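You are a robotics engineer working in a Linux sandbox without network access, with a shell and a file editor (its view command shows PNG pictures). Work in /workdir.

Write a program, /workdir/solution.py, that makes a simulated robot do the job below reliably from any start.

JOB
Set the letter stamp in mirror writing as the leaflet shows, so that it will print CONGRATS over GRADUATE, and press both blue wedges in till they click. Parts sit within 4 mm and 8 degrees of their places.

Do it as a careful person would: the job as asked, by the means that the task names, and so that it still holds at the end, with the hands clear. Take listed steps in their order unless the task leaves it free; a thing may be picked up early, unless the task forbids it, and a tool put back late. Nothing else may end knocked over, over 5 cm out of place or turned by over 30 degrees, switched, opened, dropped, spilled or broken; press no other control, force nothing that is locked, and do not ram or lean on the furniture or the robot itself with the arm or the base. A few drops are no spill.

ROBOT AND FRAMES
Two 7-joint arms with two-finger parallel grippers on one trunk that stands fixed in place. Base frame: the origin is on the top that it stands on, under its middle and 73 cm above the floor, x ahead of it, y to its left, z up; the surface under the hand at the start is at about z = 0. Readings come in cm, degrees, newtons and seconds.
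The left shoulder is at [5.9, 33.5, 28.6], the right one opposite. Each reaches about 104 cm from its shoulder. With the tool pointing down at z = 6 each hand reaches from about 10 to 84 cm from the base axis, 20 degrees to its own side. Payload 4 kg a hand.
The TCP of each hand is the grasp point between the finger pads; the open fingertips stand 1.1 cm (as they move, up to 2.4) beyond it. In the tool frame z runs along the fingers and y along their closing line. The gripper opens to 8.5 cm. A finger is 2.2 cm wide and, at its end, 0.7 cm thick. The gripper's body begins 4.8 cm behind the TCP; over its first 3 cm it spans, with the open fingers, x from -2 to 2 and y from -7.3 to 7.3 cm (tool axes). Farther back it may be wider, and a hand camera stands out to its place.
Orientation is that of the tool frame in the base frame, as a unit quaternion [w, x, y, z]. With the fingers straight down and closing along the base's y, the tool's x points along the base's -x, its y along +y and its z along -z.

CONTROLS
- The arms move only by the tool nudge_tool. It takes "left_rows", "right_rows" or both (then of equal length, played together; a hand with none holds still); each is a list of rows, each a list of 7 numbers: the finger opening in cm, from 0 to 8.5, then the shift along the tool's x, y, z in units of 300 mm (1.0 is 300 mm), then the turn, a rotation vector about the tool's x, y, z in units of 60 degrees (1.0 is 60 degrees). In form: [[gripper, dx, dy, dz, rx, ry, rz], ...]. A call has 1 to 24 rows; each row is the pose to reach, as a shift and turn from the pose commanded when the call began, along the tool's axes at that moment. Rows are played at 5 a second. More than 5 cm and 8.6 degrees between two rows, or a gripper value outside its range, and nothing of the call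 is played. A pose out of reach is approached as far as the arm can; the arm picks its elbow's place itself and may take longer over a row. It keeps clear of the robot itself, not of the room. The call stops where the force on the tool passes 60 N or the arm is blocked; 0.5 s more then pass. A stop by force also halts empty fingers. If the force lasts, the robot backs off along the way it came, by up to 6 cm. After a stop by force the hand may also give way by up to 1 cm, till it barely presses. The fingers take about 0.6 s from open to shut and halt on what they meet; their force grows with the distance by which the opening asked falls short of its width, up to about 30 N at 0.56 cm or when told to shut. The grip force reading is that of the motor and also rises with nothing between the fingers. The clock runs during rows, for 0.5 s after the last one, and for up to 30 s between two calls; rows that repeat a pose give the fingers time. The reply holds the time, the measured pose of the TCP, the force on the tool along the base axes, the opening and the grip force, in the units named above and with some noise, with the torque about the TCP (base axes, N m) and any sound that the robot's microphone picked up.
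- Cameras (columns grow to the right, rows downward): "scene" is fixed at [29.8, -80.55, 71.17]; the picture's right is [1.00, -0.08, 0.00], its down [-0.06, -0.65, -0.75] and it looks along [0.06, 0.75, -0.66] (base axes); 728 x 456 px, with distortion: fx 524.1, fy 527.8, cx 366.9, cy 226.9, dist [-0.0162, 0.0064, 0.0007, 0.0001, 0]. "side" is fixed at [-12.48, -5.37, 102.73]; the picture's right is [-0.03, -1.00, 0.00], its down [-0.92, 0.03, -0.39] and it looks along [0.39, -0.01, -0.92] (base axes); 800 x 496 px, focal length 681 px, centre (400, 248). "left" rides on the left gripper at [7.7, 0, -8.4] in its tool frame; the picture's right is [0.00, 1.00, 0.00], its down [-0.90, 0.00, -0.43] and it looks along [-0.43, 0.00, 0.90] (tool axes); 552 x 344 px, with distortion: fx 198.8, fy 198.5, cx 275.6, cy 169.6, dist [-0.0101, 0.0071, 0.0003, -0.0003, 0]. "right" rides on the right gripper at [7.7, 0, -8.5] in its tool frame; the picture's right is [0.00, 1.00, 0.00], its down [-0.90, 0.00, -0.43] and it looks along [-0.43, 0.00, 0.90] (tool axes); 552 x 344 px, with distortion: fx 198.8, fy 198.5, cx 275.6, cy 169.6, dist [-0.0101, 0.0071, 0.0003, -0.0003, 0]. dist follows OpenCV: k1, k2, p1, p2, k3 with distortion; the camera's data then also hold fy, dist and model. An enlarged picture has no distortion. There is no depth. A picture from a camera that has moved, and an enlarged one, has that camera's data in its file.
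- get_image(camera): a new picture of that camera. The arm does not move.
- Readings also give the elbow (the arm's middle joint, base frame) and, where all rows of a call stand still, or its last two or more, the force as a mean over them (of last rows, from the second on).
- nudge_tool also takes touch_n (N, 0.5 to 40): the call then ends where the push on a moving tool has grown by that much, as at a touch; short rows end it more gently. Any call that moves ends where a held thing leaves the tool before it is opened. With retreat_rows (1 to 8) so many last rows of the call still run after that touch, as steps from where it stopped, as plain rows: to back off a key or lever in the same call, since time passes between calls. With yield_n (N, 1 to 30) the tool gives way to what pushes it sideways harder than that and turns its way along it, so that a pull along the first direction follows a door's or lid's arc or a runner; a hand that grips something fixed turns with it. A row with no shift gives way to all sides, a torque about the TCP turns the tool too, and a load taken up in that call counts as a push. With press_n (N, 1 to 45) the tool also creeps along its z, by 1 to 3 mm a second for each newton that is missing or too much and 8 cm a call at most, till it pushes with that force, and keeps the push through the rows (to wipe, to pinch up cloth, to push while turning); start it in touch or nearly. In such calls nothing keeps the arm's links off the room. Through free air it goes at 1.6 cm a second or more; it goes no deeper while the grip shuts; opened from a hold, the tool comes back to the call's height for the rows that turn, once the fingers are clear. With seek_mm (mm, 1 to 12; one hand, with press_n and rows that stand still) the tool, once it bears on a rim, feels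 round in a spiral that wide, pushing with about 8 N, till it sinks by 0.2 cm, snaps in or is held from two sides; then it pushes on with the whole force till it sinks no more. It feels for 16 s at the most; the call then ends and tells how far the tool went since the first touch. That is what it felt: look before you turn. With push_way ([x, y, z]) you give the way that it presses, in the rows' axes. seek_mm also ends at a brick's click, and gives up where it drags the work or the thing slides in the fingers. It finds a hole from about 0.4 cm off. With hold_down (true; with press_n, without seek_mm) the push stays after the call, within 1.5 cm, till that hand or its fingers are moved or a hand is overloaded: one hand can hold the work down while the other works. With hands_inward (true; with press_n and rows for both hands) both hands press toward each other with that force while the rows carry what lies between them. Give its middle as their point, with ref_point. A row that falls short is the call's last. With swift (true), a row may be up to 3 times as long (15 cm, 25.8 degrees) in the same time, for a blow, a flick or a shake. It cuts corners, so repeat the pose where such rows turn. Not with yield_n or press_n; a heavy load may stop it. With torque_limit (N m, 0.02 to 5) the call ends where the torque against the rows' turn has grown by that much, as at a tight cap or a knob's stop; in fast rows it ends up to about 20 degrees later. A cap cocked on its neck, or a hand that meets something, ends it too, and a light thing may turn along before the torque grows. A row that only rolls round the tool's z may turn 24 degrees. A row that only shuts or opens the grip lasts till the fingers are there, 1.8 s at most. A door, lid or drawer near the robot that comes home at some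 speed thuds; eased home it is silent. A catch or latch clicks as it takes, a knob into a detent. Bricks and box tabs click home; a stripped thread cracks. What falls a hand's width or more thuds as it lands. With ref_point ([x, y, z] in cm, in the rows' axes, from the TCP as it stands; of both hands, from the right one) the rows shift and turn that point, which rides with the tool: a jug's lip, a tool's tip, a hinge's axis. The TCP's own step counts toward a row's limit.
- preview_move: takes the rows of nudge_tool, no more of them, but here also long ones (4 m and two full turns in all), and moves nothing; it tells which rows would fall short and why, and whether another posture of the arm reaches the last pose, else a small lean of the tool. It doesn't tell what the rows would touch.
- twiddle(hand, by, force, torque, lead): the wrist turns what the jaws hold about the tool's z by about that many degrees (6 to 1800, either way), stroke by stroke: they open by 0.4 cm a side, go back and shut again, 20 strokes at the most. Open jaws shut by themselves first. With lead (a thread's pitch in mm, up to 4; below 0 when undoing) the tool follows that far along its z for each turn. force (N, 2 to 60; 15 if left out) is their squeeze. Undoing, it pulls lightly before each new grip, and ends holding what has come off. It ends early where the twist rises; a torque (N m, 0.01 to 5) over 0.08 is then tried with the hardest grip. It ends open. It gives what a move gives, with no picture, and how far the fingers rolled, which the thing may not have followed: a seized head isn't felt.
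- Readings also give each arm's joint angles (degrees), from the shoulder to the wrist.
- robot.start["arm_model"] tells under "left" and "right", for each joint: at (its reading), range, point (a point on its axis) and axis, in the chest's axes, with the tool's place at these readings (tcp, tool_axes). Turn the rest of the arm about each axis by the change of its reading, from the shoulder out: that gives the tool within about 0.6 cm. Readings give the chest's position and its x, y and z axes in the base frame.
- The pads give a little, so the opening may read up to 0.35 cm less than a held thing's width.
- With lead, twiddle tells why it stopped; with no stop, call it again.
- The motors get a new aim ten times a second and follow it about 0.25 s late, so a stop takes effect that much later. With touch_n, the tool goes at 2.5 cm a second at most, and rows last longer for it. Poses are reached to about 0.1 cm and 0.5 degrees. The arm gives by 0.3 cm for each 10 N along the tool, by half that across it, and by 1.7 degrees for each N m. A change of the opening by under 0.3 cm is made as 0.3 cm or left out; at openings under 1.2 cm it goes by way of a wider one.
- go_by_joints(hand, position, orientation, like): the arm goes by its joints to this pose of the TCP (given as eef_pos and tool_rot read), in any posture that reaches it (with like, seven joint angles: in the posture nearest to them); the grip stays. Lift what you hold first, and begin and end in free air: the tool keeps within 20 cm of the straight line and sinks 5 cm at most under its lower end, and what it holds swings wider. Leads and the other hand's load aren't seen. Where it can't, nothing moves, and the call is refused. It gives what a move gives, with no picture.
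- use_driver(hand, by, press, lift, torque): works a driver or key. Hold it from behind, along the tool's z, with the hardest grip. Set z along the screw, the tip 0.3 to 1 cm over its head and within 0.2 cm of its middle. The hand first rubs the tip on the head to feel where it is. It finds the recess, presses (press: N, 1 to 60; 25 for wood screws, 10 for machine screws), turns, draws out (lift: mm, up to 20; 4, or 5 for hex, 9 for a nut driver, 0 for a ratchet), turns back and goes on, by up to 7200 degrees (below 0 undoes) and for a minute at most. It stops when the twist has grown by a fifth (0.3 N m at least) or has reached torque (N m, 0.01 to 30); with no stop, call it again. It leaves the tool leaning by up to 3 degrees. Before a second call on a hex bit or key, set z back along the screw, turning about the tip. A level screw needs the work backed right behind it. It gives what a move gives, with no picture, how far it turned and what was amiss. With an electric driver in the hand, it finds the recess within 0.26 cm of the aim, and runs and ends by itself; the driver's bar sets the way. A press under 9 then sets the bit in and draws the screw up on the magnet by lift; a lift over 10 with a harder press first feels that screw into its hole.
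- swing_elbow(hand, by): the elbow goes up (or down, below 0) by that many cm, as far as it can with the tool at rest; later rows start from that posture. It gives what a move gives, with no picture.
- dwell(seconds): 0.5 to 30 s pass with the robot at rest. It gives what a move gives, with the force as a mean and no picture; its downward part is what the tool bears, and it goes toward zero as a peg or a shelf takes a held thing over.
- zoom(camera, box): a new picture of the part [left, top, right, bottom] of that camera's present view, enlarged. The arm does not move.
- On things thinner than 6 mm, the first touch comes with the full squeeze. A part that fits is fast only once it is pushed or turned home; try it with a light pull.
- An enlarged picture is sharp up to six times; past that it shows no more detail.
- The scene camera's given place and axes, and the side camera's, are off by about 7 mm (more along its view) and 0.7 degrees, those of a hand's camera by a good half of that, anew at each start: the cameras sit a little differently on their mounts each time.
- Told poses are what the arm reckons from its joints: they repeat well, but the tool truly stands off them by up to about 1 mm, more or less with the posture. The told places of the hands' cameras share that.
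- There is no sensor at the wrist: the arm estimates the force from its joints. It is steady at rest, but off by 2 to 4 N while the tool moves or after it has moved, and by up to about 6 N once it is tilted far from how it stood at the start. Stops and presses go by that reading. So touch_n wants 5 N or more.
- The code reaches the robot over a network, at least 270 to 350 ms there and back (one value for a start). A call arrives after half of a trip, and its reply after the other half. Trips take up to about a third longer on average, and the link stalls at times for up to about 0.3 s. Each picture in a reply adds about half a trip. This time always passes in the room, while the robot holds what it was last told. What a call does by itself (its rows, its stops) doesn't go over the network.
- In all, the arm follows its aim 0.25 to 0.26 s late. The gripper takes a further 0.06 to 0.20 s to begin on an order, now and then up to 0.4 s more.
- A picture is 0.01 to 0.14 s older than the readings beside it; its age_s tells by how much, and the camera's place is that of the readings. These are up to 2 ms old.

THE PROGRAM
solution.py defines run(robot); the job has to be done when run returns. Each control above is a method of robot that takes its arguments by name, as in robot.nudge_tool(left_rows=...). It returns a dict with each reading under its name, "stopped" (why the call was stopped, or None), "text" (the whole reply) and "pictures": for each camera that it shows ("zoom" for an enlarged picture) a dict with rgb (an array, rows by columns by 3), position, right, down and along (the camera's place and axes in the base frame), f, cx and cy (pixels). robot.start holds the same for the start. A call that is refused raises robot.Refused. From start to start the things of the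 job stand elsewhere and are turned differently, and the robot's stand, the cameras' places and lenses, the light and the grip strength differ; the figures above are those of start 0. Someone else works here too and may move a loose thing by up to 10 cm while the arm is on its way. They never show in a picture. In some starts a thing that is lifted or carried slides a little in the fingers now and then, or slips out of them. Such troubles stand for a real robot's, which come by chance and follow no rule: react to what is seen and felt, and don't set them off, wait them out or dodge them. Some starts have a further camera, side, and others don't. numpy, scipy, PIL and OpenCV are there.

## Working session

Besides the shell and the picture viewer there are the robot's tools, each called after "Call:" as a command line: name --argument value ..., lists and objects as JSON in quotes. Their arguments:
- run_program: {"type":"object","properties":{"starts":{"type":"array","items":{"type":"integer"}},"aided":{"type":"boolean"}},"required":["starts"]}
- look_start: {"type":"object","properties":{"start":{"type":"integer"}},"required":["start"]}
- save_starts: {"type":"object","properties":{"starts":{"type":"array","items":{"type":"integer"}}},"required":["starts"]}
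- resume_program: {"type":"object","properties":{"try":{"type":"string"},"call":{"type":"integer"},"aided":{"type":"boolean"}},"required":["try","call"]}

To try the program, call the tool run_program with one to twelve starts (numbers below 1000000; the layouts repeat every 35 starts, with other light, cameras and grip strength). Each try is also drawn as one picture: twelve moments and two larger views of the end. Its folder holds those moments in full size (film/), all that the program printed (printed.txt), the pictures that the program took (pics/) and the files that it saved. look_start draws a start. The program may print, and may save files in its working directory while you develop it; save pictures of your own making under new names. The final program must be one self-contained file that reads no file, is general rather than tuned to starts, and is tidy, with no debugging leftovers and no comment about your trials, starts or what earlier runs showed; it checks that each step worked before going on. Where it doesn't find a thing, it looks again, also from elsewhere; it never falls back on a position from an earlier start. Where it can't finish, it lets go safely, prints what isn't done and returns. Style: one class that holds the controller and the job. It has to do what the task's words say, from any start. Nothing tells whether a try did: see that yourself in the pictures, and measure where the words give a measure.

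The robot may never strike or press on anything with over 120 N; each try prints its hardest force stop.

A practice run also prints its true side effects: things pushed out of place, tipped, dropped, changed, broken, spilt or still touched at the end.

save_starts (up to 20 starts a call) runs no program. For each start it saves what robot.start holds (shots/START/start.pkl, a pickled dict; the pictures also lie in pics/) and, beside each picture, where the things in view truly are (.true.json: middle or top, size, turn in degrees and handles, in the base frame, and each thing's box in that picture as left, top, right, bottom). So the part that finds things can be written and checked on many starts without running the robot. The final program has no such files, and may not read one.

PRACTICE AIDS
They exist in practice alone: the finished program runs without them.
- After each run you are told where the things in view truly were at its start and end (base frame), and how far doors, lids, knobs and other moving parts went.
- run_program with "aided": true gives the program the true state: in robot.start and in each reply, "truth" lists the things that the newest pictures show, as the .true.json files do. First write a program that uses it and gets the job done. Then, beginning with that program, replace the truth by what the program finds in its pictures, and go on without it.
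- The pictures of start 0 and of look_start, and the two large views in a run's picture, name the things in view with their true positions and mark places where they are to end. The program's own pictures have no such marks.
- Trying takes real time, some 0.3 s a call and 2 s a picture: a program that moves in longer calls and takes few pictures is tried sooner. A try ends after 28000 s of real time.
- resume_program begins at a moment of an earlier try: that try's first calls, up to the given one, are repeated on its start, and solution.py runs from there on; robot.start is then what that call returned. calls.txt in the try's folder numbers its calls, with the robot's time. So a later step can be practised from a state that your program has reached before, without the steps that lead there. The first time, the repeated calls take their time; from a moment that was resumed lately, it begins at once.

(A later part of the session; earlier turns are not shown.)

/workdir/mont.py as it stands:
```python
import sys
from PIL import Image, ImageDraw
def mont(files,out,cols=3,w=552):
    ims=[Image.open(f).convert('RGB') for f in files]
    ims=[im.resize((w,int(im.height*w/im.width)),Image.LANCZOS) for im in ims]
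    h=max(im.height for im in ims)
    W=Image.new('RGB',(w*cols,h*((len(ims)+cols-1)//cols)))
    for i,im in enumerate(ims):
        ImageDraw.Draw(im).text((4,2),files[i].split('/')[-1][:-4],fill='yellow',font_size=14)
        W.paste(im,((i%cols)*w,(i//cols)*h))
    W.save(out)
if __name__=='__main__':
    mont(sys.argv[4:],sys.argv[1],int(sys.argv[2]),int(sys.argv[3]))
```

Call:
run_program --starts '[0]'

```text
start 0: the program ran to its end; ended at 133 s after 95 calls; force stops 0; side effects: none; picture: runs/006_start0/film.png
truly, at the start (base frame, cm): stamp holder middle [34.7, 3.5, 1.2], turned -90.0 degrees; letter c tile middle [43.2, 20.7, 1.1], turned 89.0 degrees; letter o tile middle [43.1, 5.1, 1.2], turned -153.0 degrees; letter n tile middle [21.6, 12.2, 1.3], turned 92.0 degrees; letter g tile middle [38.2, -11.5, 1.3], turned -88.0 degrees; letter r tile middle [43.0, -27.8, 1.2], turned -69.0 degrees; letter a tile middle [26.9, -9.9, 1.3], turned -73.0 degrees; letter t tile middle [24.1, -22.9, 1.3], turned 24.0 degrees; letter s tile middle [21.8, -14.2, 1.3], turned -130.0 degrees; letter g tile middle [46.3, -19.2, 0.9], turned 31.0 degrees; letter r tile middle [25.8, -28.2, 1.3], turned 151.0 degrees; letter a tile middle [23.2, -3.1, 1.3], turned 160.0 degrees; letter d tile middle [26.3, 9.8, 1.3], turned 146.0 degrees; letter u tile middle [19.9, 15.8, 1.1], turned -83.0 degrees; letter a tile middle [23.4, 2.4, 1.3], turned 45.0 degrees; letter t tile middle [33.3, 30.8, 1.3], turned 47.0 degrees
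truly, at the end (base frame, cm): stamp holder middle [34.7, 3.5, 1.2], turned -90.0 degrees; letter c tile middle [43.2, 20.7, 1.1], turned 89.0 degrees; letter o tile middle [43.1, 5.1, 1.2], turned -153.0 degrees; letter n tile middle [21.6, 12.2, 1.3], turned 92.0 degrees; letter g tile middle [38.2, -11.5, 1.3], turned -88.0 degrees; letter r tile middle [43.0, -27.8, 1.2], turned -69.0 degrees; letter a tile middle [26.9, -9.9, 1.3], turned -73.0 degrees; letter t tile middle [24.1, -22.9, 1.3], turned 24.0 degrees; letter s tile middle [21.8, -14.2, 1.3], turned -130.0 degrees; letter g tile middle [46.3, -19.2, 0.9], turned 31.0 degrees; letter r tile middle [25.8, -28.2, 1.3], turned 151.0 degrees; letter a tile middle [23.2, -3.1, 1.3], turned 160.0 degrees; letter d tile middle [26.3, 9.8, 1.3], turned 146.0 degrees; letter u tile middle [19.9, 15.8, 1.1], turned -83.0 degrees; letter a tile middle [23.4, 2.4, 1.3], turned 45.0 degrees; letter t tile middle [33.3, 30.8, 1.3], turned 47.0 degrees
r [ 0.09 -0.04  0.02] [-0.11  0.34 -0.23] stopped None pics [] 1.8s F [-0.3, -1.2, -1.1] w 8.52 0.1 [-12.7, 73.5, -100.8, 104.6, 70.9, 95.8, 85.8]
move left 6 err [-0.05 -0.05  0.03] [ 0.34 -0.46 -0.11] stopped None pics [] 1.2s F [-1.2, -0.7, -0.7] w 8.52 0.1 [-12.4, 73.0, -100.5, 105.2, 71.2, 95.7, 84.9]
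zoom 0.9
zoom 0.8
move left 6 err [-0.04 -0.04  0.03] [-0.11  0.11 -0.11] stopped None pics [] 1.4s F [-0.3, -0.8, -1.6] w 5.03 0.0 [-12.7, 73.3, -100.7, 104.9, 70.9, 95.6, 85.4]
zoom 0.6
zoom 0.8
move left 6 err [0.08 0.07 0.  ] [-0.11  0.11  0.46] stopped None pics [] 1.3s F [-1.5, -1.4, -1.3] w 3.25 0.0 [-12.9, 73.3, -100.7, 104.8, 70.9, 95.5, 85.2]
zoom 0.8
zoom 0.9
move left 6 err [-0.03  0.    0.01] [-0.11  0.11 -0.11] stopped None pics [] 1.3s F [0.4, -2.3, -1.0] w 2.45 0.0 [-12.7, 73.2, -100.7, 104.9, 70.9, 95.5, 85.4]
zoom 0.6
zoom 0.9
move left 6 err [-0.04  0.    0.01] [-0.11 -0.46 -0.11] stopped None pics [] 1.5s F [0.6, -2.3, -0.7] w 0.0 21.8 [-12.8, 73.1, -100.7, 105.4, 71.2, 95.3, 85.1]
zoom 0.8
zoom 1.0
zoom 1.0
{'left': {'at': [-15.65, 33.32, -52.63, 86.0, 27.02, 74.04, 140.17], 'range': [[-175.0, 175.0], [-126.0, 126.0], [-175.0, 175.0], [2.0, 145.0], [-175.0, 175.0], [-117.0, 117.0], [-175.0, 175.0]], 'point': [[6.0, 33.0, -12.83], [5.86, 33.52, 0.0], [16.81, 37.25, 17.58], [27.64, 39.88, 35.44], [42.71, 26.54, 30.0], [50.52, 19.99, 27.09], [50.52, 19.98, 10.35]], 'axis': [[0.0, 0.0, -1.0], [-0.2697, 0.9629, 0.0], [0.529, 0.1481, 0.8356], [0.4758, 0.7636, -0.4365], [0.7379, -0.6166, -0.2744], [0.6413, 0.7673, 0.0003], [0.0006, -0.0001, -1.0]], 'slides': [False, False, False, False, False, False, False], 'tcp': [50.53, 19.98, -3.86], 'tool_axes': [[-1.0, 0.001, -0.0006], [0.001, 1.0, -0.0001], [0.0006, -0.0001, -1.0]]}, 'right': {'at': [-1.04, 20.11, -40.03, 82.61, 12.89, 81.83, 140.9], 'range': [[-175.0, 175.0], [-126.0, 126.0], [-175.0, 175.0], [2.0, 145.0], [-175.0, 175.0], [-117.0, 117.0], [-175.0, 175.0]], 'point': [[6.0, -33.0, -12.83], [5.99, -33.54, 0.0], [13.21, -34.31, 19.76], [20.07, -33.94, 39.65], [35.71, -20.44, 36.87], [43.85, -13.82, 35.39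], [43.86, -13.78, 18.64]], 'axis': [[0.0, 0.0, 1.0], [0.0181, 0.9998, 0.0], [-0.3438, 0.0062, -0.939], [-0.59, 0.7765, 0.2212], [-0.7687, -0.6241, 0.1403], [-0.6302, 0.7764, 0.0004], [-0.0012, -0.0015, 1.0]], 'slides': [False, False, False, False, False, False, False], 'tcp': [43.87, -13.76, 4.44], 'tool_axes': [[-1.0, 0.0005, -0.0012], [0.0005, 1.0, 0.0015], [0.0012, 0.0015, -1.0]]}}
```

```bash
cd /workdir && R=runs/006_start0; grep move $R/printed.txt | awk '{print}' | cut -c1-200 | sed -n '1,32p'; python3 - <<'EOF'
from PIL import Image
R='runs/006_start0/'
W=Image.new('RGB',(6*300,2*300))
for i,k in enumerate('congatsrduew'):
    im=Image.open(R+'t_%s.png'%k).crop((276-110,173-110,276+110,173+110)).resize((300,300),Image.LANCZOS)
    W.paste(im,((i%6)*300,(i//6)*300))
W.save('v/m1.png')
EOF
python3 mont.py v/m.png 3 552 $R/w{0,1,2,3,4,5}.png $R/e{0,1,4}.png $R/f{85,24,0}.png $R/fs{24,0}.png $R/hand.png
```

```text
move right 10 err [ 0.03 -0.04  0.03] [-0.04 -0.23  0.08] stopped None pics [] 2.3s F [1.1, 0.5, -0.7] w 8.52 0.1 [-90.3, 13.8, -72.9, 96.7, 13.4, 79.3, 175.4]
move left 7 err [-0.08  0.03  0.  ] [ 0.    0.   -0.11] stopped None pics [] 1.4s F [2.8, -0.5, -0.5] w 8.52 0.0 [11.1, 39.1, -46.5, 98.1, 32.9, 57.4, 110.5]
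move left 5 err [ 0.03  0.01 -0.01] [ 0.   -0.11 -0.11] stopped None pics [] 1.3s F [-0.1, -0.8, -0.5] w 8.52 0.0 [-3.0, 25.1, -55.6, 99.9, 22.4, 66.9, 121.0]
move left 6 err [ 0.06 -0.05  0.02] [0.11 0.23 0.46] stopped None pics [] 1.5s F [1.0, -1.6, 1.1] w 8.52 0.0 [13.3, 45.1, -42.0, 99.6, 37.8, 50.6, 107.4]
move left 4 err [-0.02  0.02 -0.03] [-0.13 -0.08 -0.09] stopped None pics [] 1.2s F [1.1, -0.6, -0.3] w 8.52 0.0 [6.9, 48.7, -51.7, 88.5, 21.9, 71.9, 119.4]
move left 6 err [-0.04  0.01  0.08] [0.11 0.08 0.02] stopped None pics [] 1.5s F [-0.1, -0.9, -0.6] w 8.52 0.2 [25.7, 29.6, -33.0, 112.4, 51.6, 41.9, 86.9]
move left 9 err [ 0.04  0.05 -0.04] [-0.34 -0.33  0.  ] stopped None pics [] 1.8s F [0.3, -1.2, -0.6] w 8.52 0.1 [14.5, 28.2, -31.4, 109.5, 19.6, 47.1, 63.8]
move left 9 err [ 0.01 -0.05  0.05] [ 0.21  0.14 -0.  ] stopped None pics [] 1.7s F [0.5, -1.3, -0.9] w 8.52 0.1 [30.2, 21.2, -16.8, 117.2, 8.9, 43.1, 7.5]
move left 9 err [-0.03  0.1  -0.08] [ 0.11  0.23 -0.23] stopped None pics [] 1.6s F [-1.1, 1.1, -0.5] w 8.52 0.0 [50.1, 22.0, -2.6, 114.7, 1.2, 43.6, -53.2]
move left 4 err [-0.07  0.03  0.04] [-0.11 -0.11  0.34] stopped None pics [] 1.2s F [-0.7, -0.5, -1.5] w 8.52 0.0 [41.4, 13.0, -1.1, 109.0, 0.2, 57.8, -42.8]
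move left 4 err [ 0.03 -0.06 -0.02] [ 0.13 -0.15 -0.09] stopped None pics [] 1.3s F [-0.2, -1.1, -0.9] w 8.52 0.1 [78.6, 23.8, 22.6, 124.4, 20.3, 24.2, -76.3]
move left 9 err [ 0.02 -0.04 -0.01] [-0.02  0.26  0.  ] stopped None pics [] 1.7s F [2.4, -0.9, -1.1] w 8.52 0.0 [68.4, 28.8, 21.6, 104.2, -13.6, 49.7, -100.2]
move left 5 err [-0.03  0.02  0.  ] [-0.16 -0.16 -0.16] stopped None pics [] 1.3s F [0.3, -1.2, -0.9] w 8.52 0.1 [70.7, 32.2, 29.4, 100.0, -19.1, 52.6, -123.2]
move left 3 err [ 0.    0.01 -0.05] [-0.   -0.16 -0.32] stopped None pics [] 1.0s F [-0.9, 0.4, 1.5] w 8.52 0.0 [70.3, 37.6, 27.3, 99.2, -21.8, 48.4, -122.9]
move left 12 err [-0.04  0.01  0.12] [-0.11  0.    0.23] stopped None pics [] 2.3s F [-0.5, 0.6, -0.3] w 8.52 0.0 [46.2, 26.7, 3.3, 110.7, -2.4, 42.7, -41.7]
move left 12 err [ 0.01 -0.02 -0.03] [0.24 0.24 0.  ] stopped None pics [] 2.1s F [-0.7, 0.4, 0.4] w 8.52 0.0 [28.4, 29.2, -21.4, 109.6, 14.7, 44.3, 31.9]
move left 12 err [-0.01  0.08  0.02] [-0.11  0.    0.23] stopped None pics [] 1.8s F [1.8, -1.3, -1.1] w 8.52 0.1 [12.2, 35.4, -46.2, 109.5, 33.4, 49.4, 104.0]
move left 7 err [ 0.01 -0.05  0.01] [-0.11  0.    0.23] stopped None pics [] 1.6s F [0.1, -1.7, 0.6] w 8.52 0.1 [-13.3, 42.3, -46.4, 97.2, 35.7, 56.4, 133.6]
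move left 5 err [-0.12 -0.05 -0.03] [ 0.    0.   -0.23] stopped None pics [] 1.2s F [0.0, -0.8, 0.5] w 8.52 0.0 [7.9, 47.9, -44.0, 84.0, 35.5, 62.5, 121.2]
move left 7 err [0.05 0.07 0.01] [-0.11 -0.11 -0.23] stopped None pics [] 1.5s F [0.1, 0.1, -0.7] w 8.52 0.2 [9.2, 31.4, -43.2, 128.4, 39.6, 34.0, 98.0]
move left 9 err [-0.    0.04 -0.21] [0.34 0.23 0.11] stopped None pics [] 1.7s F [-2.0, -1.0, 0.0] w 8.52 0.0 [30.0, 58.2, -40.3, 68.1, 36.9, 66.5, 108.9]
move left 4 err [ 0.05 -0.03  0.04] [ 0.11 -0.34  0.  ] stopped None pics [] 1.1s F [1.7, -2.1, 0.9] w 8.52 0.2 [33.4, 49.2, -40.5, 88.8, 36.9, 55.8, 94.7]
move left 12 err [-0.01  0.06 -0.18] [-0.11  0.23 -0.11] stopped None pics [] 1.9s F [2.3, -2.2, -1.3] w 8.52 0.0 [-29.5, 36.5, -46.2, 121.3, 41.9, 39.8, 135.0]
move left 13 err [ 0.06 -0.04  0.02] [ 0.23 -0.23  0.  ] stopped None pics [] 2.1s F [1.2, 0.0, -0.7] w 8.52 0.0 [41.5, 50.3, -39.8, 85.9, 36.1, 57.2, 88.9]
move left 5 err [0.05 0.03 0.07] [-0.34  0.23  0.  ] stopped None pics [] 1.3s F [0.4, 1.3, -0.8] w 8.52 0.0 [54.0, 66.4, -38.1, 45.0, 35.2, 76.7, 99.6]
move left 11 err [-0.07 -0.01  0.03] [-0.23 -0.23  0.  ] stopped None pics [] 2.0s F [-0.2, -1.4, -0.6] w 8.52 0.1 [9.5, 35.6, -42.3, 119.4, 38.4, 39.1, 102.5]
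move left 4 err [-0.04 -0.02  0.05] [ 0.   -0.11  0.  ] stopped None pics [] 1.1s F [0.4, 0.1, 0.4] w 8.52 0.1 [5.7, 28.0, -42.9, 134.5, 39.7, 30.2, 99.3]
move left 6 err [ 0.06  0.06 -0.04] [0.34 0.34 0.11] stopped None pics [] 1.4s F [0.8, -0.6, -0.9] w 8.52 0.1 [-8.9, 39.9, -43.8, 112.0, 39.5, 44.8, 121.9]
move left 3 err [-0.09  0.   -0.05] [-0.11 -0.23  0.  ] stopped None pics [] 1.0s F [0.8, 0.3, -0.4] w 8.52 0.0 [-17.1, 34.1, -44.8, 124.3, 40.9, 37.2, 123.1]
move left 4 err [ 0.01 -0.09  0.02] [ 0.23 -0.23  0.  ] stopped None pics [] 1.1s F [-0.2, 0.5, 0.7] w 8.52 0.1 [6.1, 36.9, -43.2, 117.4, 39.3, 41.0, 105.3]
move left 2 err [0.03 0.02 0.  ] [0.   0.34 0.  ] stopped None pics [] 0.9s F [-0.3, -1.3, 0.8] w 8.52 0.1 [8.8, 40.9, -38.9, 118.8, 43.9, 36.0, 101.9]
move left 7 err [ 0.01  0.09 -0.05] [-0.34  0.23 -0.11] stopped None pics [] 1.6s F [2.2, -1.2, -0.6] w 8.52 0.1 [-43.5, 34.3, -47.0, 125.8, 42.2, 37.4, 146.2]
```

View /workdir/v/m1.png

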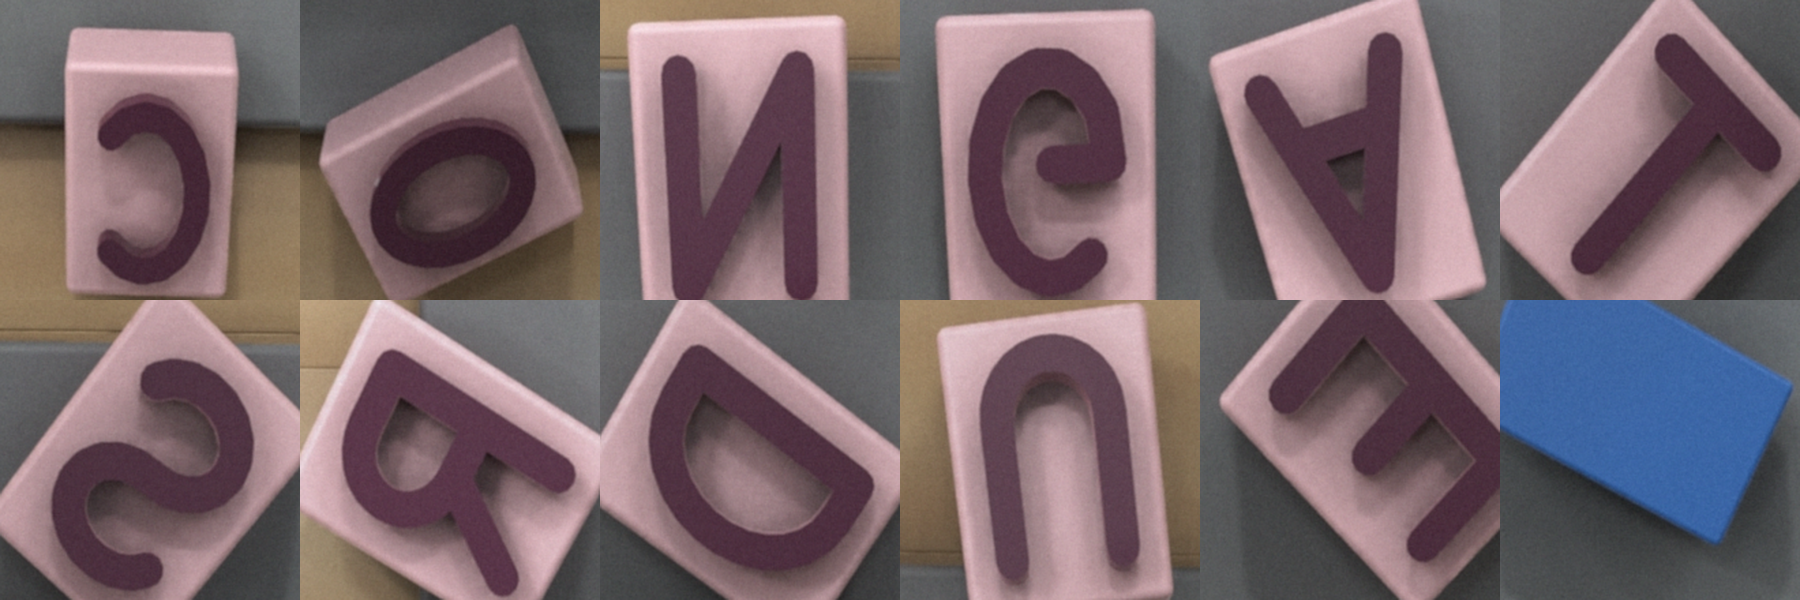

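View /workdir/v/m.png

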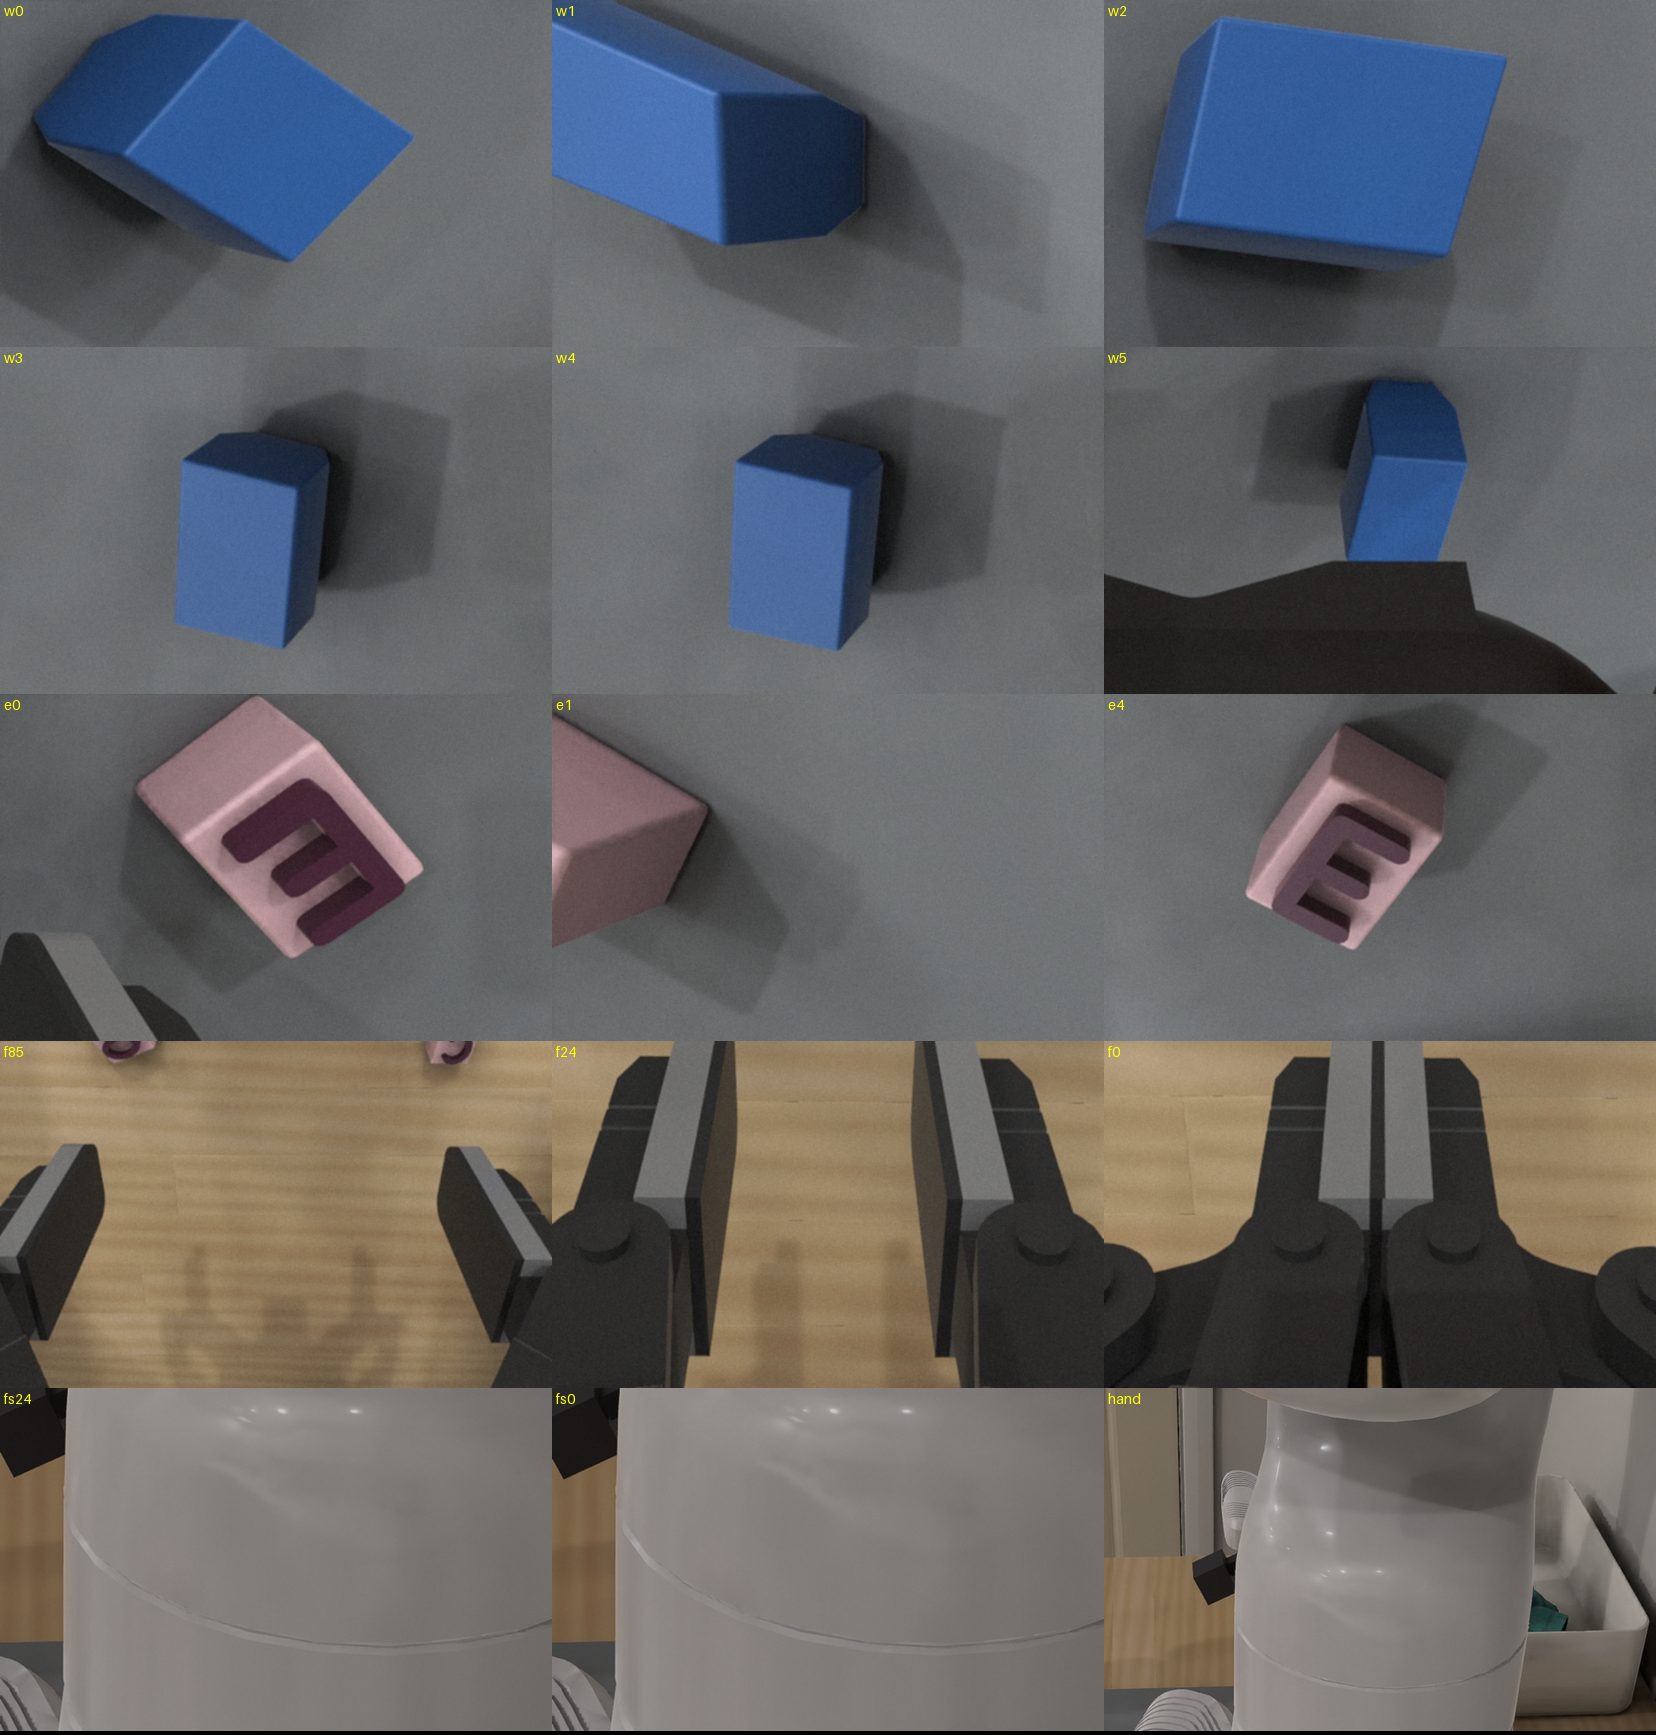

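```bash
cd /workdir && cat > geo.py <<'EOF'
import numpy as np, cv2, pickle
from scipy.spatial.transform import Rotation
from scipy.optimize import least_squares
from scipy.ndimage import map_coordinates
from PIL import Image
def frame(p=(0,0,0),turn=(0,0,0)):
    T=np.eye(4); T[:3,:3]=Rotation.from_rotvec(turn,degrees=True).as_matrix(); T[:3,3]=p; return T
def step(v): return frame(v[:3],v[3:6])
def apply(T,P): return P@T[:3,:3].T+T[:3,3]
inv=np.linalg.inv
def load(path):
    p=pickle.load(open(path+'.pkl','rb')); p['rgb']=np.array(Image.open(path+'.png').convert('RGB'))
    T=np.eye(4); T[:3,:3]=Rotation.from_matrix(np.stack([p['right'],p['down'],p['along']],1)).as_matrix(); T[:3,3]=p['position']; p['T']=T
    return p
def pix(v,T,P):
    q=apply(inv(T),P); return q[...,:2]/q[...,2:]*v['f']+[v['cx'],v['cy']]
def samp(img,uv): return map_coordinates(img,[uv[...,1]-.5,uv[...,0]-.5],order=1,mode='constant',cval=np.nan)
def rect(v,T,P,w,h,res):
    X,Y=np.meshgrid(np.arange(-w,w,res)+res/2,-(np.arange(-h,h,res)+res/2))
    uv=pix(v,T,apply(P,np.stack([X,Y,0*X],-1))).astype(np.float32)
    return cv2.remap(v['rgb'],uv[...,0]-.5,uv[...,1]-.5,cv2.INTER_CUBIC)
EOF
python3 - <<'EOF'
from geo import *
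H=frame((34.7,3.5,1.9),(0,0,-90))
ims=[]
for i in range(12):
    v=load(f'runs/006_start0/h{i}')
    im=rect(v,v['T'],H,11,6,0.04)
    for x in (-9.8,-8,8,9.8): cv2.line(im,(int((x+11)*25),0),(int((x+11)*25),300),(255,0,0))
    for y in (-4.8,-3.4,-.9,.9,3.4,4.8): cv2.line(im,(0,int((y+6)*25)),(550,int((y+6)*25)),(255,0,0))
    ims.append(im)
Image.fromarray(np.concatenate([np.concatenate(ims[i:i+3],1) for i in range(0,12,3)],0)).save('v/m.png')
EOF
```

```text
(no output)
```

View /workdir/v/m.png

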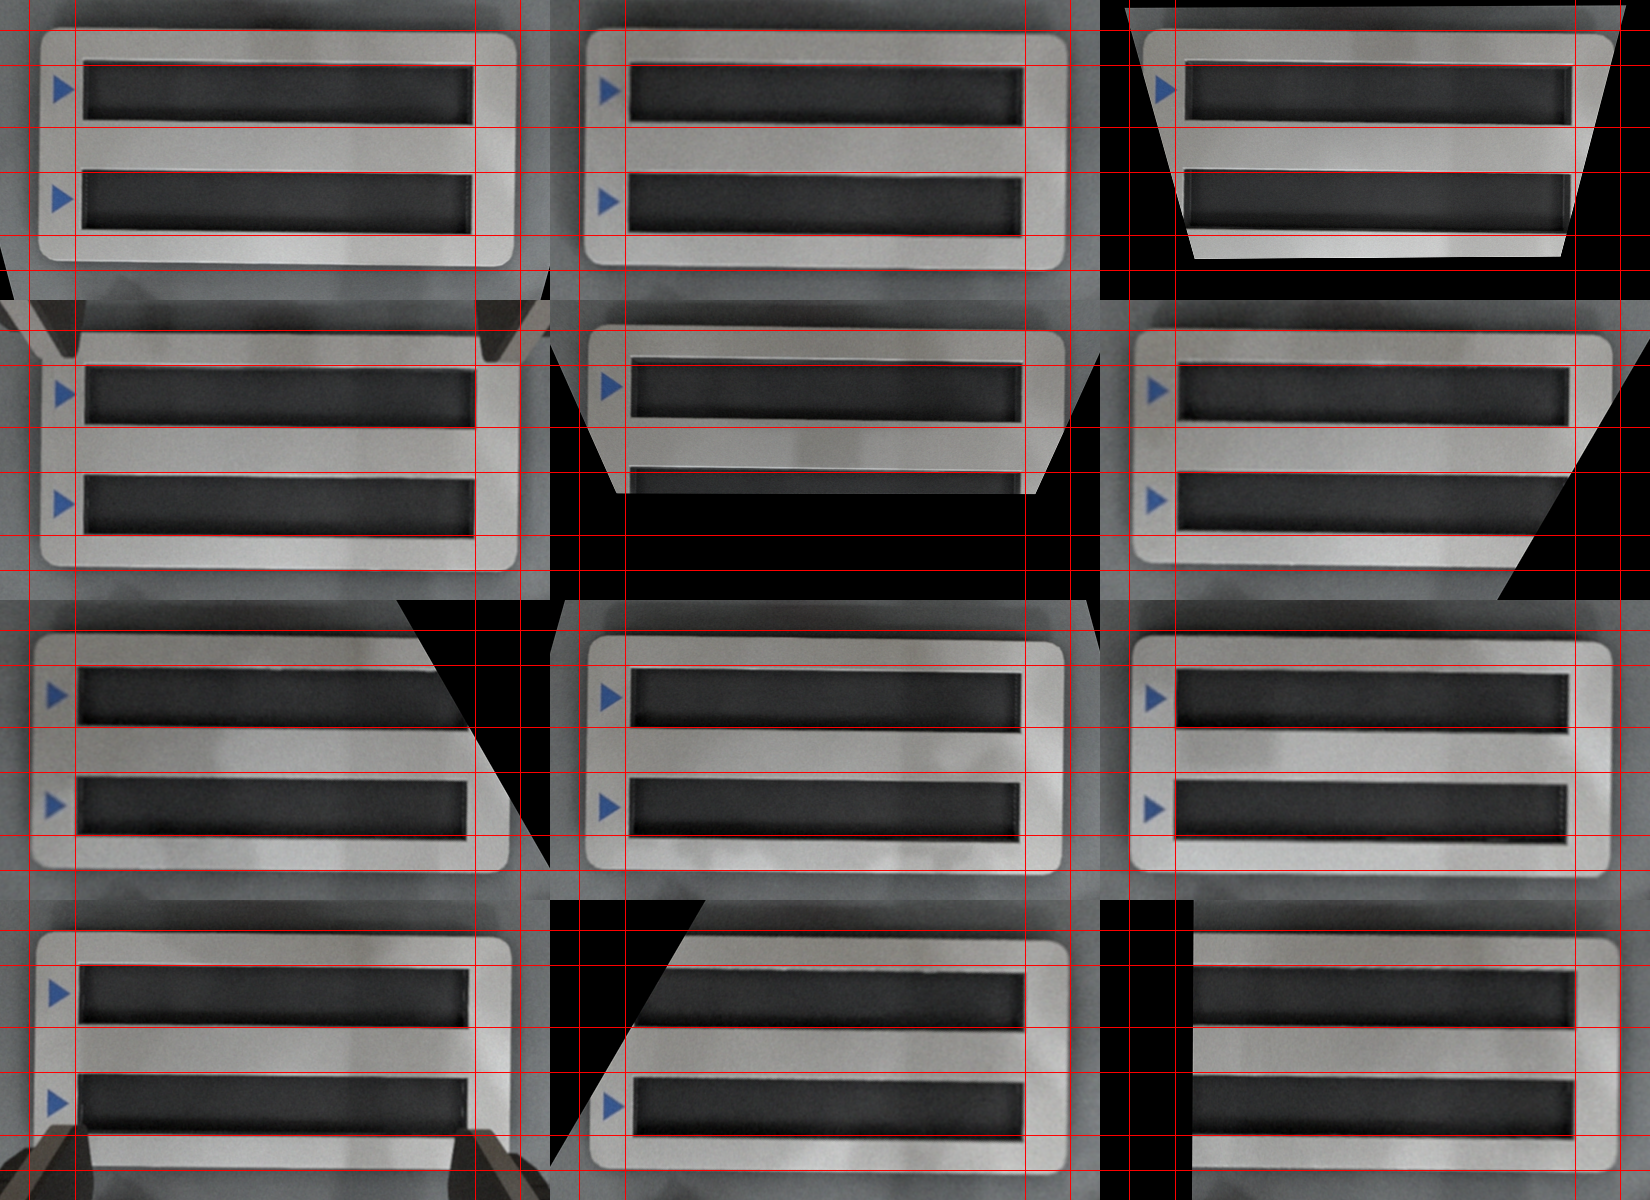

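```bash
cd /workdir && cat >> geo.py <<'EOF'
def seg(a,b,n,sp=0.25,trim=0.1):
    a=np.array(a,float); b=np.array(b,float); L=np.linalg.norm(b-a); k=max(2,int(L/sp))
    t=np.linspace(trim/L,1-trim/L,k)[:,None]
    return np.hstack([a+(b-a)*t,np.tile((b-a)/L,(k,1)),np.tile(n,(k,1))])
def find_edges(v,T,img,E,reach,sigma=0.8):
    P,t,n=E[:,:3],E[:,3:6],E[:,6:9]
    u=pix(v,T,P); tt=pix(v,T,P+0.01*t)-u; nn=np.stack([-tt[:,1],tt[:,0]],1); nn/=np.linalg.norm(nn,axis=1,keepdims=True)
    nn*=np.sign(np.sum(nn*(pix(v,T,P+0.01*n)-u),1))[:,None]
    tt/=np.linalg.norm(tt,axis=1,keepdims=True)
    s=np.arange(-reach-1,reach+1.01,0.5)
    prof=np.mean([samp(img,u[:,None]+nn[:,None]*s[None,:,None]+k*tt[:,None]) for k in (-1.5,0,1.5)],0)
    g=prof[:,:-2]-prof[:,2:]; ok=np.isfinite(g).all(1); g=np.nan_to_num(g)
    i=np.argmax(g[:,1:-1],1)+1; r=np.arange(len(g)); a,b,c=g[r,i-1],g[r,i],g[r,i+1]
    off=s[i+1]+0.5*np.clip(0.5*(a-c)/np.minimum(a-2*b+c,-1e-9),-1,1)
    return u+nn*off[:,None],nn,np.where(ok,b,0)
EOF
cat > ba0.py <<'EOF'
from geo import *
V=[load(f'runs/006_start0/h{i}') for i in range(13)]
for v in V: v['g']=cv2.GaussianBlur(v['rgb'].astype(np.float32).mean(2),(0,0),0.7)
def model(d):
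    xl,xr,y1,y2,X,Y=d; E=[]
    for s in (1,-1):
        E+=[seg((-7.7,s*y1,0),(7.7,s*y1,0),(0,s,0)),seg((-7.7,s*y2,0),(7.7,s*y2,0),(0,-s,0)),seg((-xl,s*1.1,0),(-xl,s*3.3,0),(1,0,0)),seg((xr,s*1.1,0),(xr,s*3.3,0),(-1,0,0))]
        E+=[seg((-8.8,s*Y,0),(8.8,s*Y,0),(0,s,0)),seg((s*X,-3.8,0),(s*X,3.8,0),(s,0,0))]
    return np.vstack(E)
H0=frame((34.7,3.5,1.9),(0,0,-90.6))
x=np.r_[np.zeros(12),8,8,1,3.4,9.8,4.8,np.zeros(6*len(V))]
def unpack(x): return step(x[:6]),H0@step(x[6:12]),model(x[12:18])
def world(H,E): return np.hstack([apply(H,E[:,:3]),E[:,3:6]@H[:3,:3].T,E[:,6:]@H[:3,:3].T])
for reach in (14,8,4,2,2):
    D,H,E=unpack(x); obs=[]
    for i,v in enumerate(V):
        q,n,w=find_edges(v,v['T']@step(x[18+6*i:24+6*i])@D,v['g'],world(H,E),reach); obs.append((q,n,w>8))
    def res(x):
        D,H,E=unpack(x); P=apply(H,E[:,:3])
        return np.concatenate([np.sum((pix(v,v['T']@step(x[18+6*i:24+6*i])@D,P[m])-q[m])*n[m],1) for i,(v,(q,n,m)) in enumerate(zip(V,obs))]+[(x[18:].reshape(-1,6)/[.02,.02,.02,.05,.05,.05]).ravel()*1.0])
    r=least_squares(res,x,loss='soft_l1',f_scale=0.5); x=r.x
    print(reach,np.median(np.abs(r.fun)),np.round(x[:18],3))
print(np.round(x[18:].reshape(-1,6),3))
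D,H,E=unpack(x); pickle.dump((D,H),open('cal0.pkl','wb')); print(H)
v=V[0]; p,R=v['tool']['left']; Tt=np.eye(4); Tt[:3,:3]=R; Tt[:3,3]=p
print(np.round(inv(Tt)@v['T'],4)); print(np.round(inv(Tt)@v['T']@D,4))
EOF
time python3 ba0.py
```

```text
14 0.13822857971586916 [-0.013  0.062 -0.509  0.143  0.348 -0.525  0.053 -0.068 -0.07  -0.058
  0.075  0.474  8.014  8.025  1.023  3.478  9.79   4.81 ]
8 0.13570477706740192 [-0.01   0.056 -0.513  0.123  0.341 -0.527  0.052 -0.068 -0.066 -0.046
  0.069  0.475  8.013  8.023  1.023  3.478  9.79   4.81 ]
4 0.13459247280254863 [-0.01   0.056 -0.513  0.125  0.341 -0.526  0.053 -0.068 -0.066 -0.046
  0.071  0.475  8.014  8.023  1.023  3.478  9.79   4.81 ]
2 0.13466420487132558 [-9.000e-03  5.600e-02 -5.130e-01  1.250e-01  3.390e-01 -5.280e-01
  5.300e-02 -6.800e-02 -6.600e-02 -4.400e-02  7.100e-02  4.760e-01
  8.014e+00  8.023e+00  1.023e+00  3.478e+00  9.790e+00  4.810e+00]
2 0.13511840073519876 [-9.000e-03  5.700e-02 -5.130e-01  1.260e-01  3.400e-01 -5.280e-01
  5.300e-02 -6.800e-02 -6.600e-02 -4.700e-02  7.100e-02  4.770e-01
  8.014e+00  8.023e+00  1.023e+00  3.478e+00  9.790e+00  4.810e+00]
[[ 0.001  0.004 -0.04   0.01   0.001  0.01 ]
 [-0.     0.003 -0.003 -0.003 -0.009 -0.   ]
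 [ 0.015 -0.024  0.022 -0.033  0.058  0.007]
 [ 0.001 -0.003  0.006  0.023 -0.     0.026]
 [ 0.001  0.002 -0.03  -0.013 -0.005  0.013]
 [-0.007 -0.003  0.012  0.01  -0.002 -0.028]
 [-0.012 -0.009  0.01   0.017 -0.015  0.001]
 [ 0.001  0.011  0.004 -0.035  0.006 -0.012]
 [ 0.002 -0.009  0.008  0.026  0.016 -0.005]
 [-0.003 -0.001 -0.014 -0.002 -0.003 -0.023]
 [ 0.003  0.006 -0.004 -0.006  0.006 -0.009]
 [-0.005  0.007 -0.004 -0.008 -0.021  0.004]
 [ 0.005  0.002 -0.002  0.002 -0.001  0.013]]
[[-2.15032141e-03  9.99997365e-01  8.03773810e-04  3.46318398e+01]
 [-9.99996916e-01 -2.14932039e-03 -1.24419161e-03  3.44789980e+00]
 [-1.24246076e-03 -8.06446743e-04  9.99998903e-01  1.83423902e+00]
 [ 0.00000000e+00  0.00000000e+00  0.00000000e+00  1.00000000e+00]]
[[-1.5000e-03 -9.0300e-01 -4.2960e-01  7.6199e+00]
 [ 1.0000e+00 -1.4000e-03 -6.0000e-04 -6.5200e-02]
 [-0.0000e+00 -4.2960e-01  9.0300e-01 -8.4400e+00]
 [ 0.0000e+00  0.0000e+00  0.0000e+00  1.0000e+00]]
[[ 9.4000e-03 -9.0390e-01 -4.2760e-01  7.7890e+00]
 [ 1.0000e+00  7.8000e-03  5.3000e-03 -7.4100e-02]
 [-1.4000e-03 -4.2760e-01  9.0400e-01 -8.9275e+00]
 [ 0.0000e+00  0.0000e+00  0.0000e+00  1.0000e+00]]
real	0m9.886s
user	0m15.999s
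sys	0m0.264s
```

```bash
cd /workdir && cat >> geo.py <<'EOF'
from scipy.spatial import ConvexHull
def silhouette(verts,r,eye,sp=0.12):
    d=verts-eye; a=d.mean(0); a/=np.linalg.norm(a); u=np.cross(a,[0.3,0.5,0.1]); u/=np.linalg.norm(u); w=np.cross(a,u)
    h=ConvexHull(np.stack([d@u,d@w],1)/(d@a)[:,None]).vertices
    E=[]
    for i,j in zip(h,np.roll(h,-1)):
        n=np.cross(d[i],d[j]); n/=np.linalg.norm(n); n*=np.sign(n@(verts[i]-verts.mean(0)))
        if np.linalg.norm(verts[i]-verts[j])>0.25: E.append((i,j,n))
    return E
def sil_pts(verts,r,S,k=12):
    return np.vstack([np.hstack([verts[i]+r*n+(verts[j]-verts[i])*np.linspace(.1,.9,k)[:,None],np.tile((verts[j]-verts[i])/np.linalg.norm(verts[j]-verts[i]),(k,1)),np.tile(n,(k,1))]) for i,j,n in S])
def world(H,E): return np.hstack([apply(H,E[:,:3]),E[:,3:6]@H[:3,:3].T,E[:,6:]@H[:3,:3].T])
EOF
cat > ba1.py <<'EOF'
from geo import *
D,H=pickle.load(open('cal0.pkl','rb'))
def run(names,verts,d0,P0,chan,out):
    V=[load('runs/006_start0/'+n) for n in names]
    for v in V: v['g']=cv2.GaussianBlur(chan(v['rgb'].astype(np.float32)),(0,0),0.8); v['T']=v['T']@D
    nd=len(d0); x=np.r_[np.zeros(4),d0,np.zeros(3*len(V))]
    def un(x,i): return frame(x[4+nd+3*i:7+nd+3*i])@P0@frame(x[:3],(0,0,x[3]))
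    for reach in (40,25,14,8,4,2,2):
        obs=[]
        for i,v in enumerate(V):
            P=un(x,i); vs,r=verts(x[4:4+nd]); S=silhouette(vs,r,apply(inv(P),v['T'][:3,3]))
            q,n,w=find_edges(v,v['T'],v['g'],world(P,sil_pts(vs,r,S)),reach); obs.append((S,q,n,w>2))
        def res(x):
            vs,r=verts(x[4:4+nd])
            return np.concatenate([np.sum((pix(v,v['T'],apply(un(x,i),sil_pts(vs,r,S)[m,:3]))-q[m])*n[m],1) for i,(v,(S,q,n,m)) in enumerate(zip(V,obs))]+[x[4+nd:]/0.02,(x[4:4+nd]-d0)*(100 if reach>10 else 1)])
        r=least_squares(res,x,loss='soft_l1',f_scale=0.5); x=r.x
        print(reach,np.round(np.median(np.abs(r.fun)),2),np.round(x[:4+nd],3))
    ims=[]
    for i,v in enumerate(V):
        im=v['rgb'].copy(); vs,r=verts(x[4:4+nd])
        for u in pix(v,v['T'],apply(un(x,i),sil_pts(vs,r,obs[i][0])[:,:3])): cv2.circle(im,(int(u[0]),int(u[1])),1,(0,255,0),-1)
        ims.append(im)
    print(un(x,0)[:3,3])
    return ims
def box(d):
    w,l,h,r=d; return np.array([[a*(w/2-r),b*(l/2-r),z] for a in(1,-1) for b in (1,-1) for z in (r,h-r)]),r
def wedge(d):
    w,l,h,c,f,r=d; return np.array([[a*x,b*(l/2-r),z] for a in(1,-1) for b in (1,-1) for x,z in ((w/2-r,h-r),(w/2-r,c),(f/2-r,r))]),r
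a=run(['t_e','e0','e3','e4','e2'],box,[1.8,2.4,1.45,.05],frame((35.6,18.9,.35),(0,0,-42)),lambda c:(c[...,0]+c[...,2])/2-c[...,1]+0.15*c[...,0],'e')
b=run(['t_w','w0','w1','w2','w3','w5'],wedge,[1.4,2.4,1.6,.5,.9,.03],frame((30.7,24.0,.35),(0,0,-25)),lambda c:c[...,2]-c[...,0],'w')
ims=(a+b+b)[:12]
Image.fromarray(np.concatenate([np.concatenate(ims[i:i+3],1) for i in range(0,12,3)],0)).save('v/m.png')
EOF
python3 ba1.py
```

```text
40 0.28 [-0.5   -0.063 -0.009 -1.762  1.794  2.405  1.415  0.051]
25 0.23 [-0.533 -0.053 -0.038 -2.091  1.798  2.4    1.446  0.065]
14 0.19 [-0.533 -0.052 -0.031 -2.087  1.798  2.401  1.437  0.062]
8 0.19 [-0.534 -0.05  -0.024 -2.087  1.8    2.405  1.435  0.068]
4 0.2 [-0.534 -0.051 -0.026 -2.092  1.799  2.405  1.435  0.067]
2 0.21 [-0.532 -0.054 -0.031 -2.096  1.798  2.402  1.436  0.062]
2 0.2 [-0.532 -0.053 -0.031 -2.092  1.798  2.403  1.436  0.063]
[35.18077775 19.22108809  0.36311211]
40 1.38 [-0.054 -0.532  0.041 -1.539  1.407  2.404  1.599  0.5    0.898  0.401]
25 2.05 [-0.363 -0.548  0.017  0.502  1.231  2.467  1.58   0.499  0.898  0.352]
14 0.59 [-0.416 -0.523  0.219  0.045  1.31   2.547  1.3    0.798  0.9    0.377]
8 0.33 [-0.43  -0.576  0.125 -1.498  1.46   3.003  1.522  1.041  1.535  0.945]
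4 0.06 [-0.244 -0.896 11.187  2.139  1.226  1.985  1.224  0.876  0.9    0.62 ]
2 0.0 [-0.244 -0.896 11.187  2.139  1.4    2.4    1.6    0.5    0.9    0.03 ]
2 0.0 [-0.244 -0.896 11.187  2.139  1.4    2.4    1.6    0.5    0.9    0.03 ]
[30.10016424 23.29079484 11.53711039]
```

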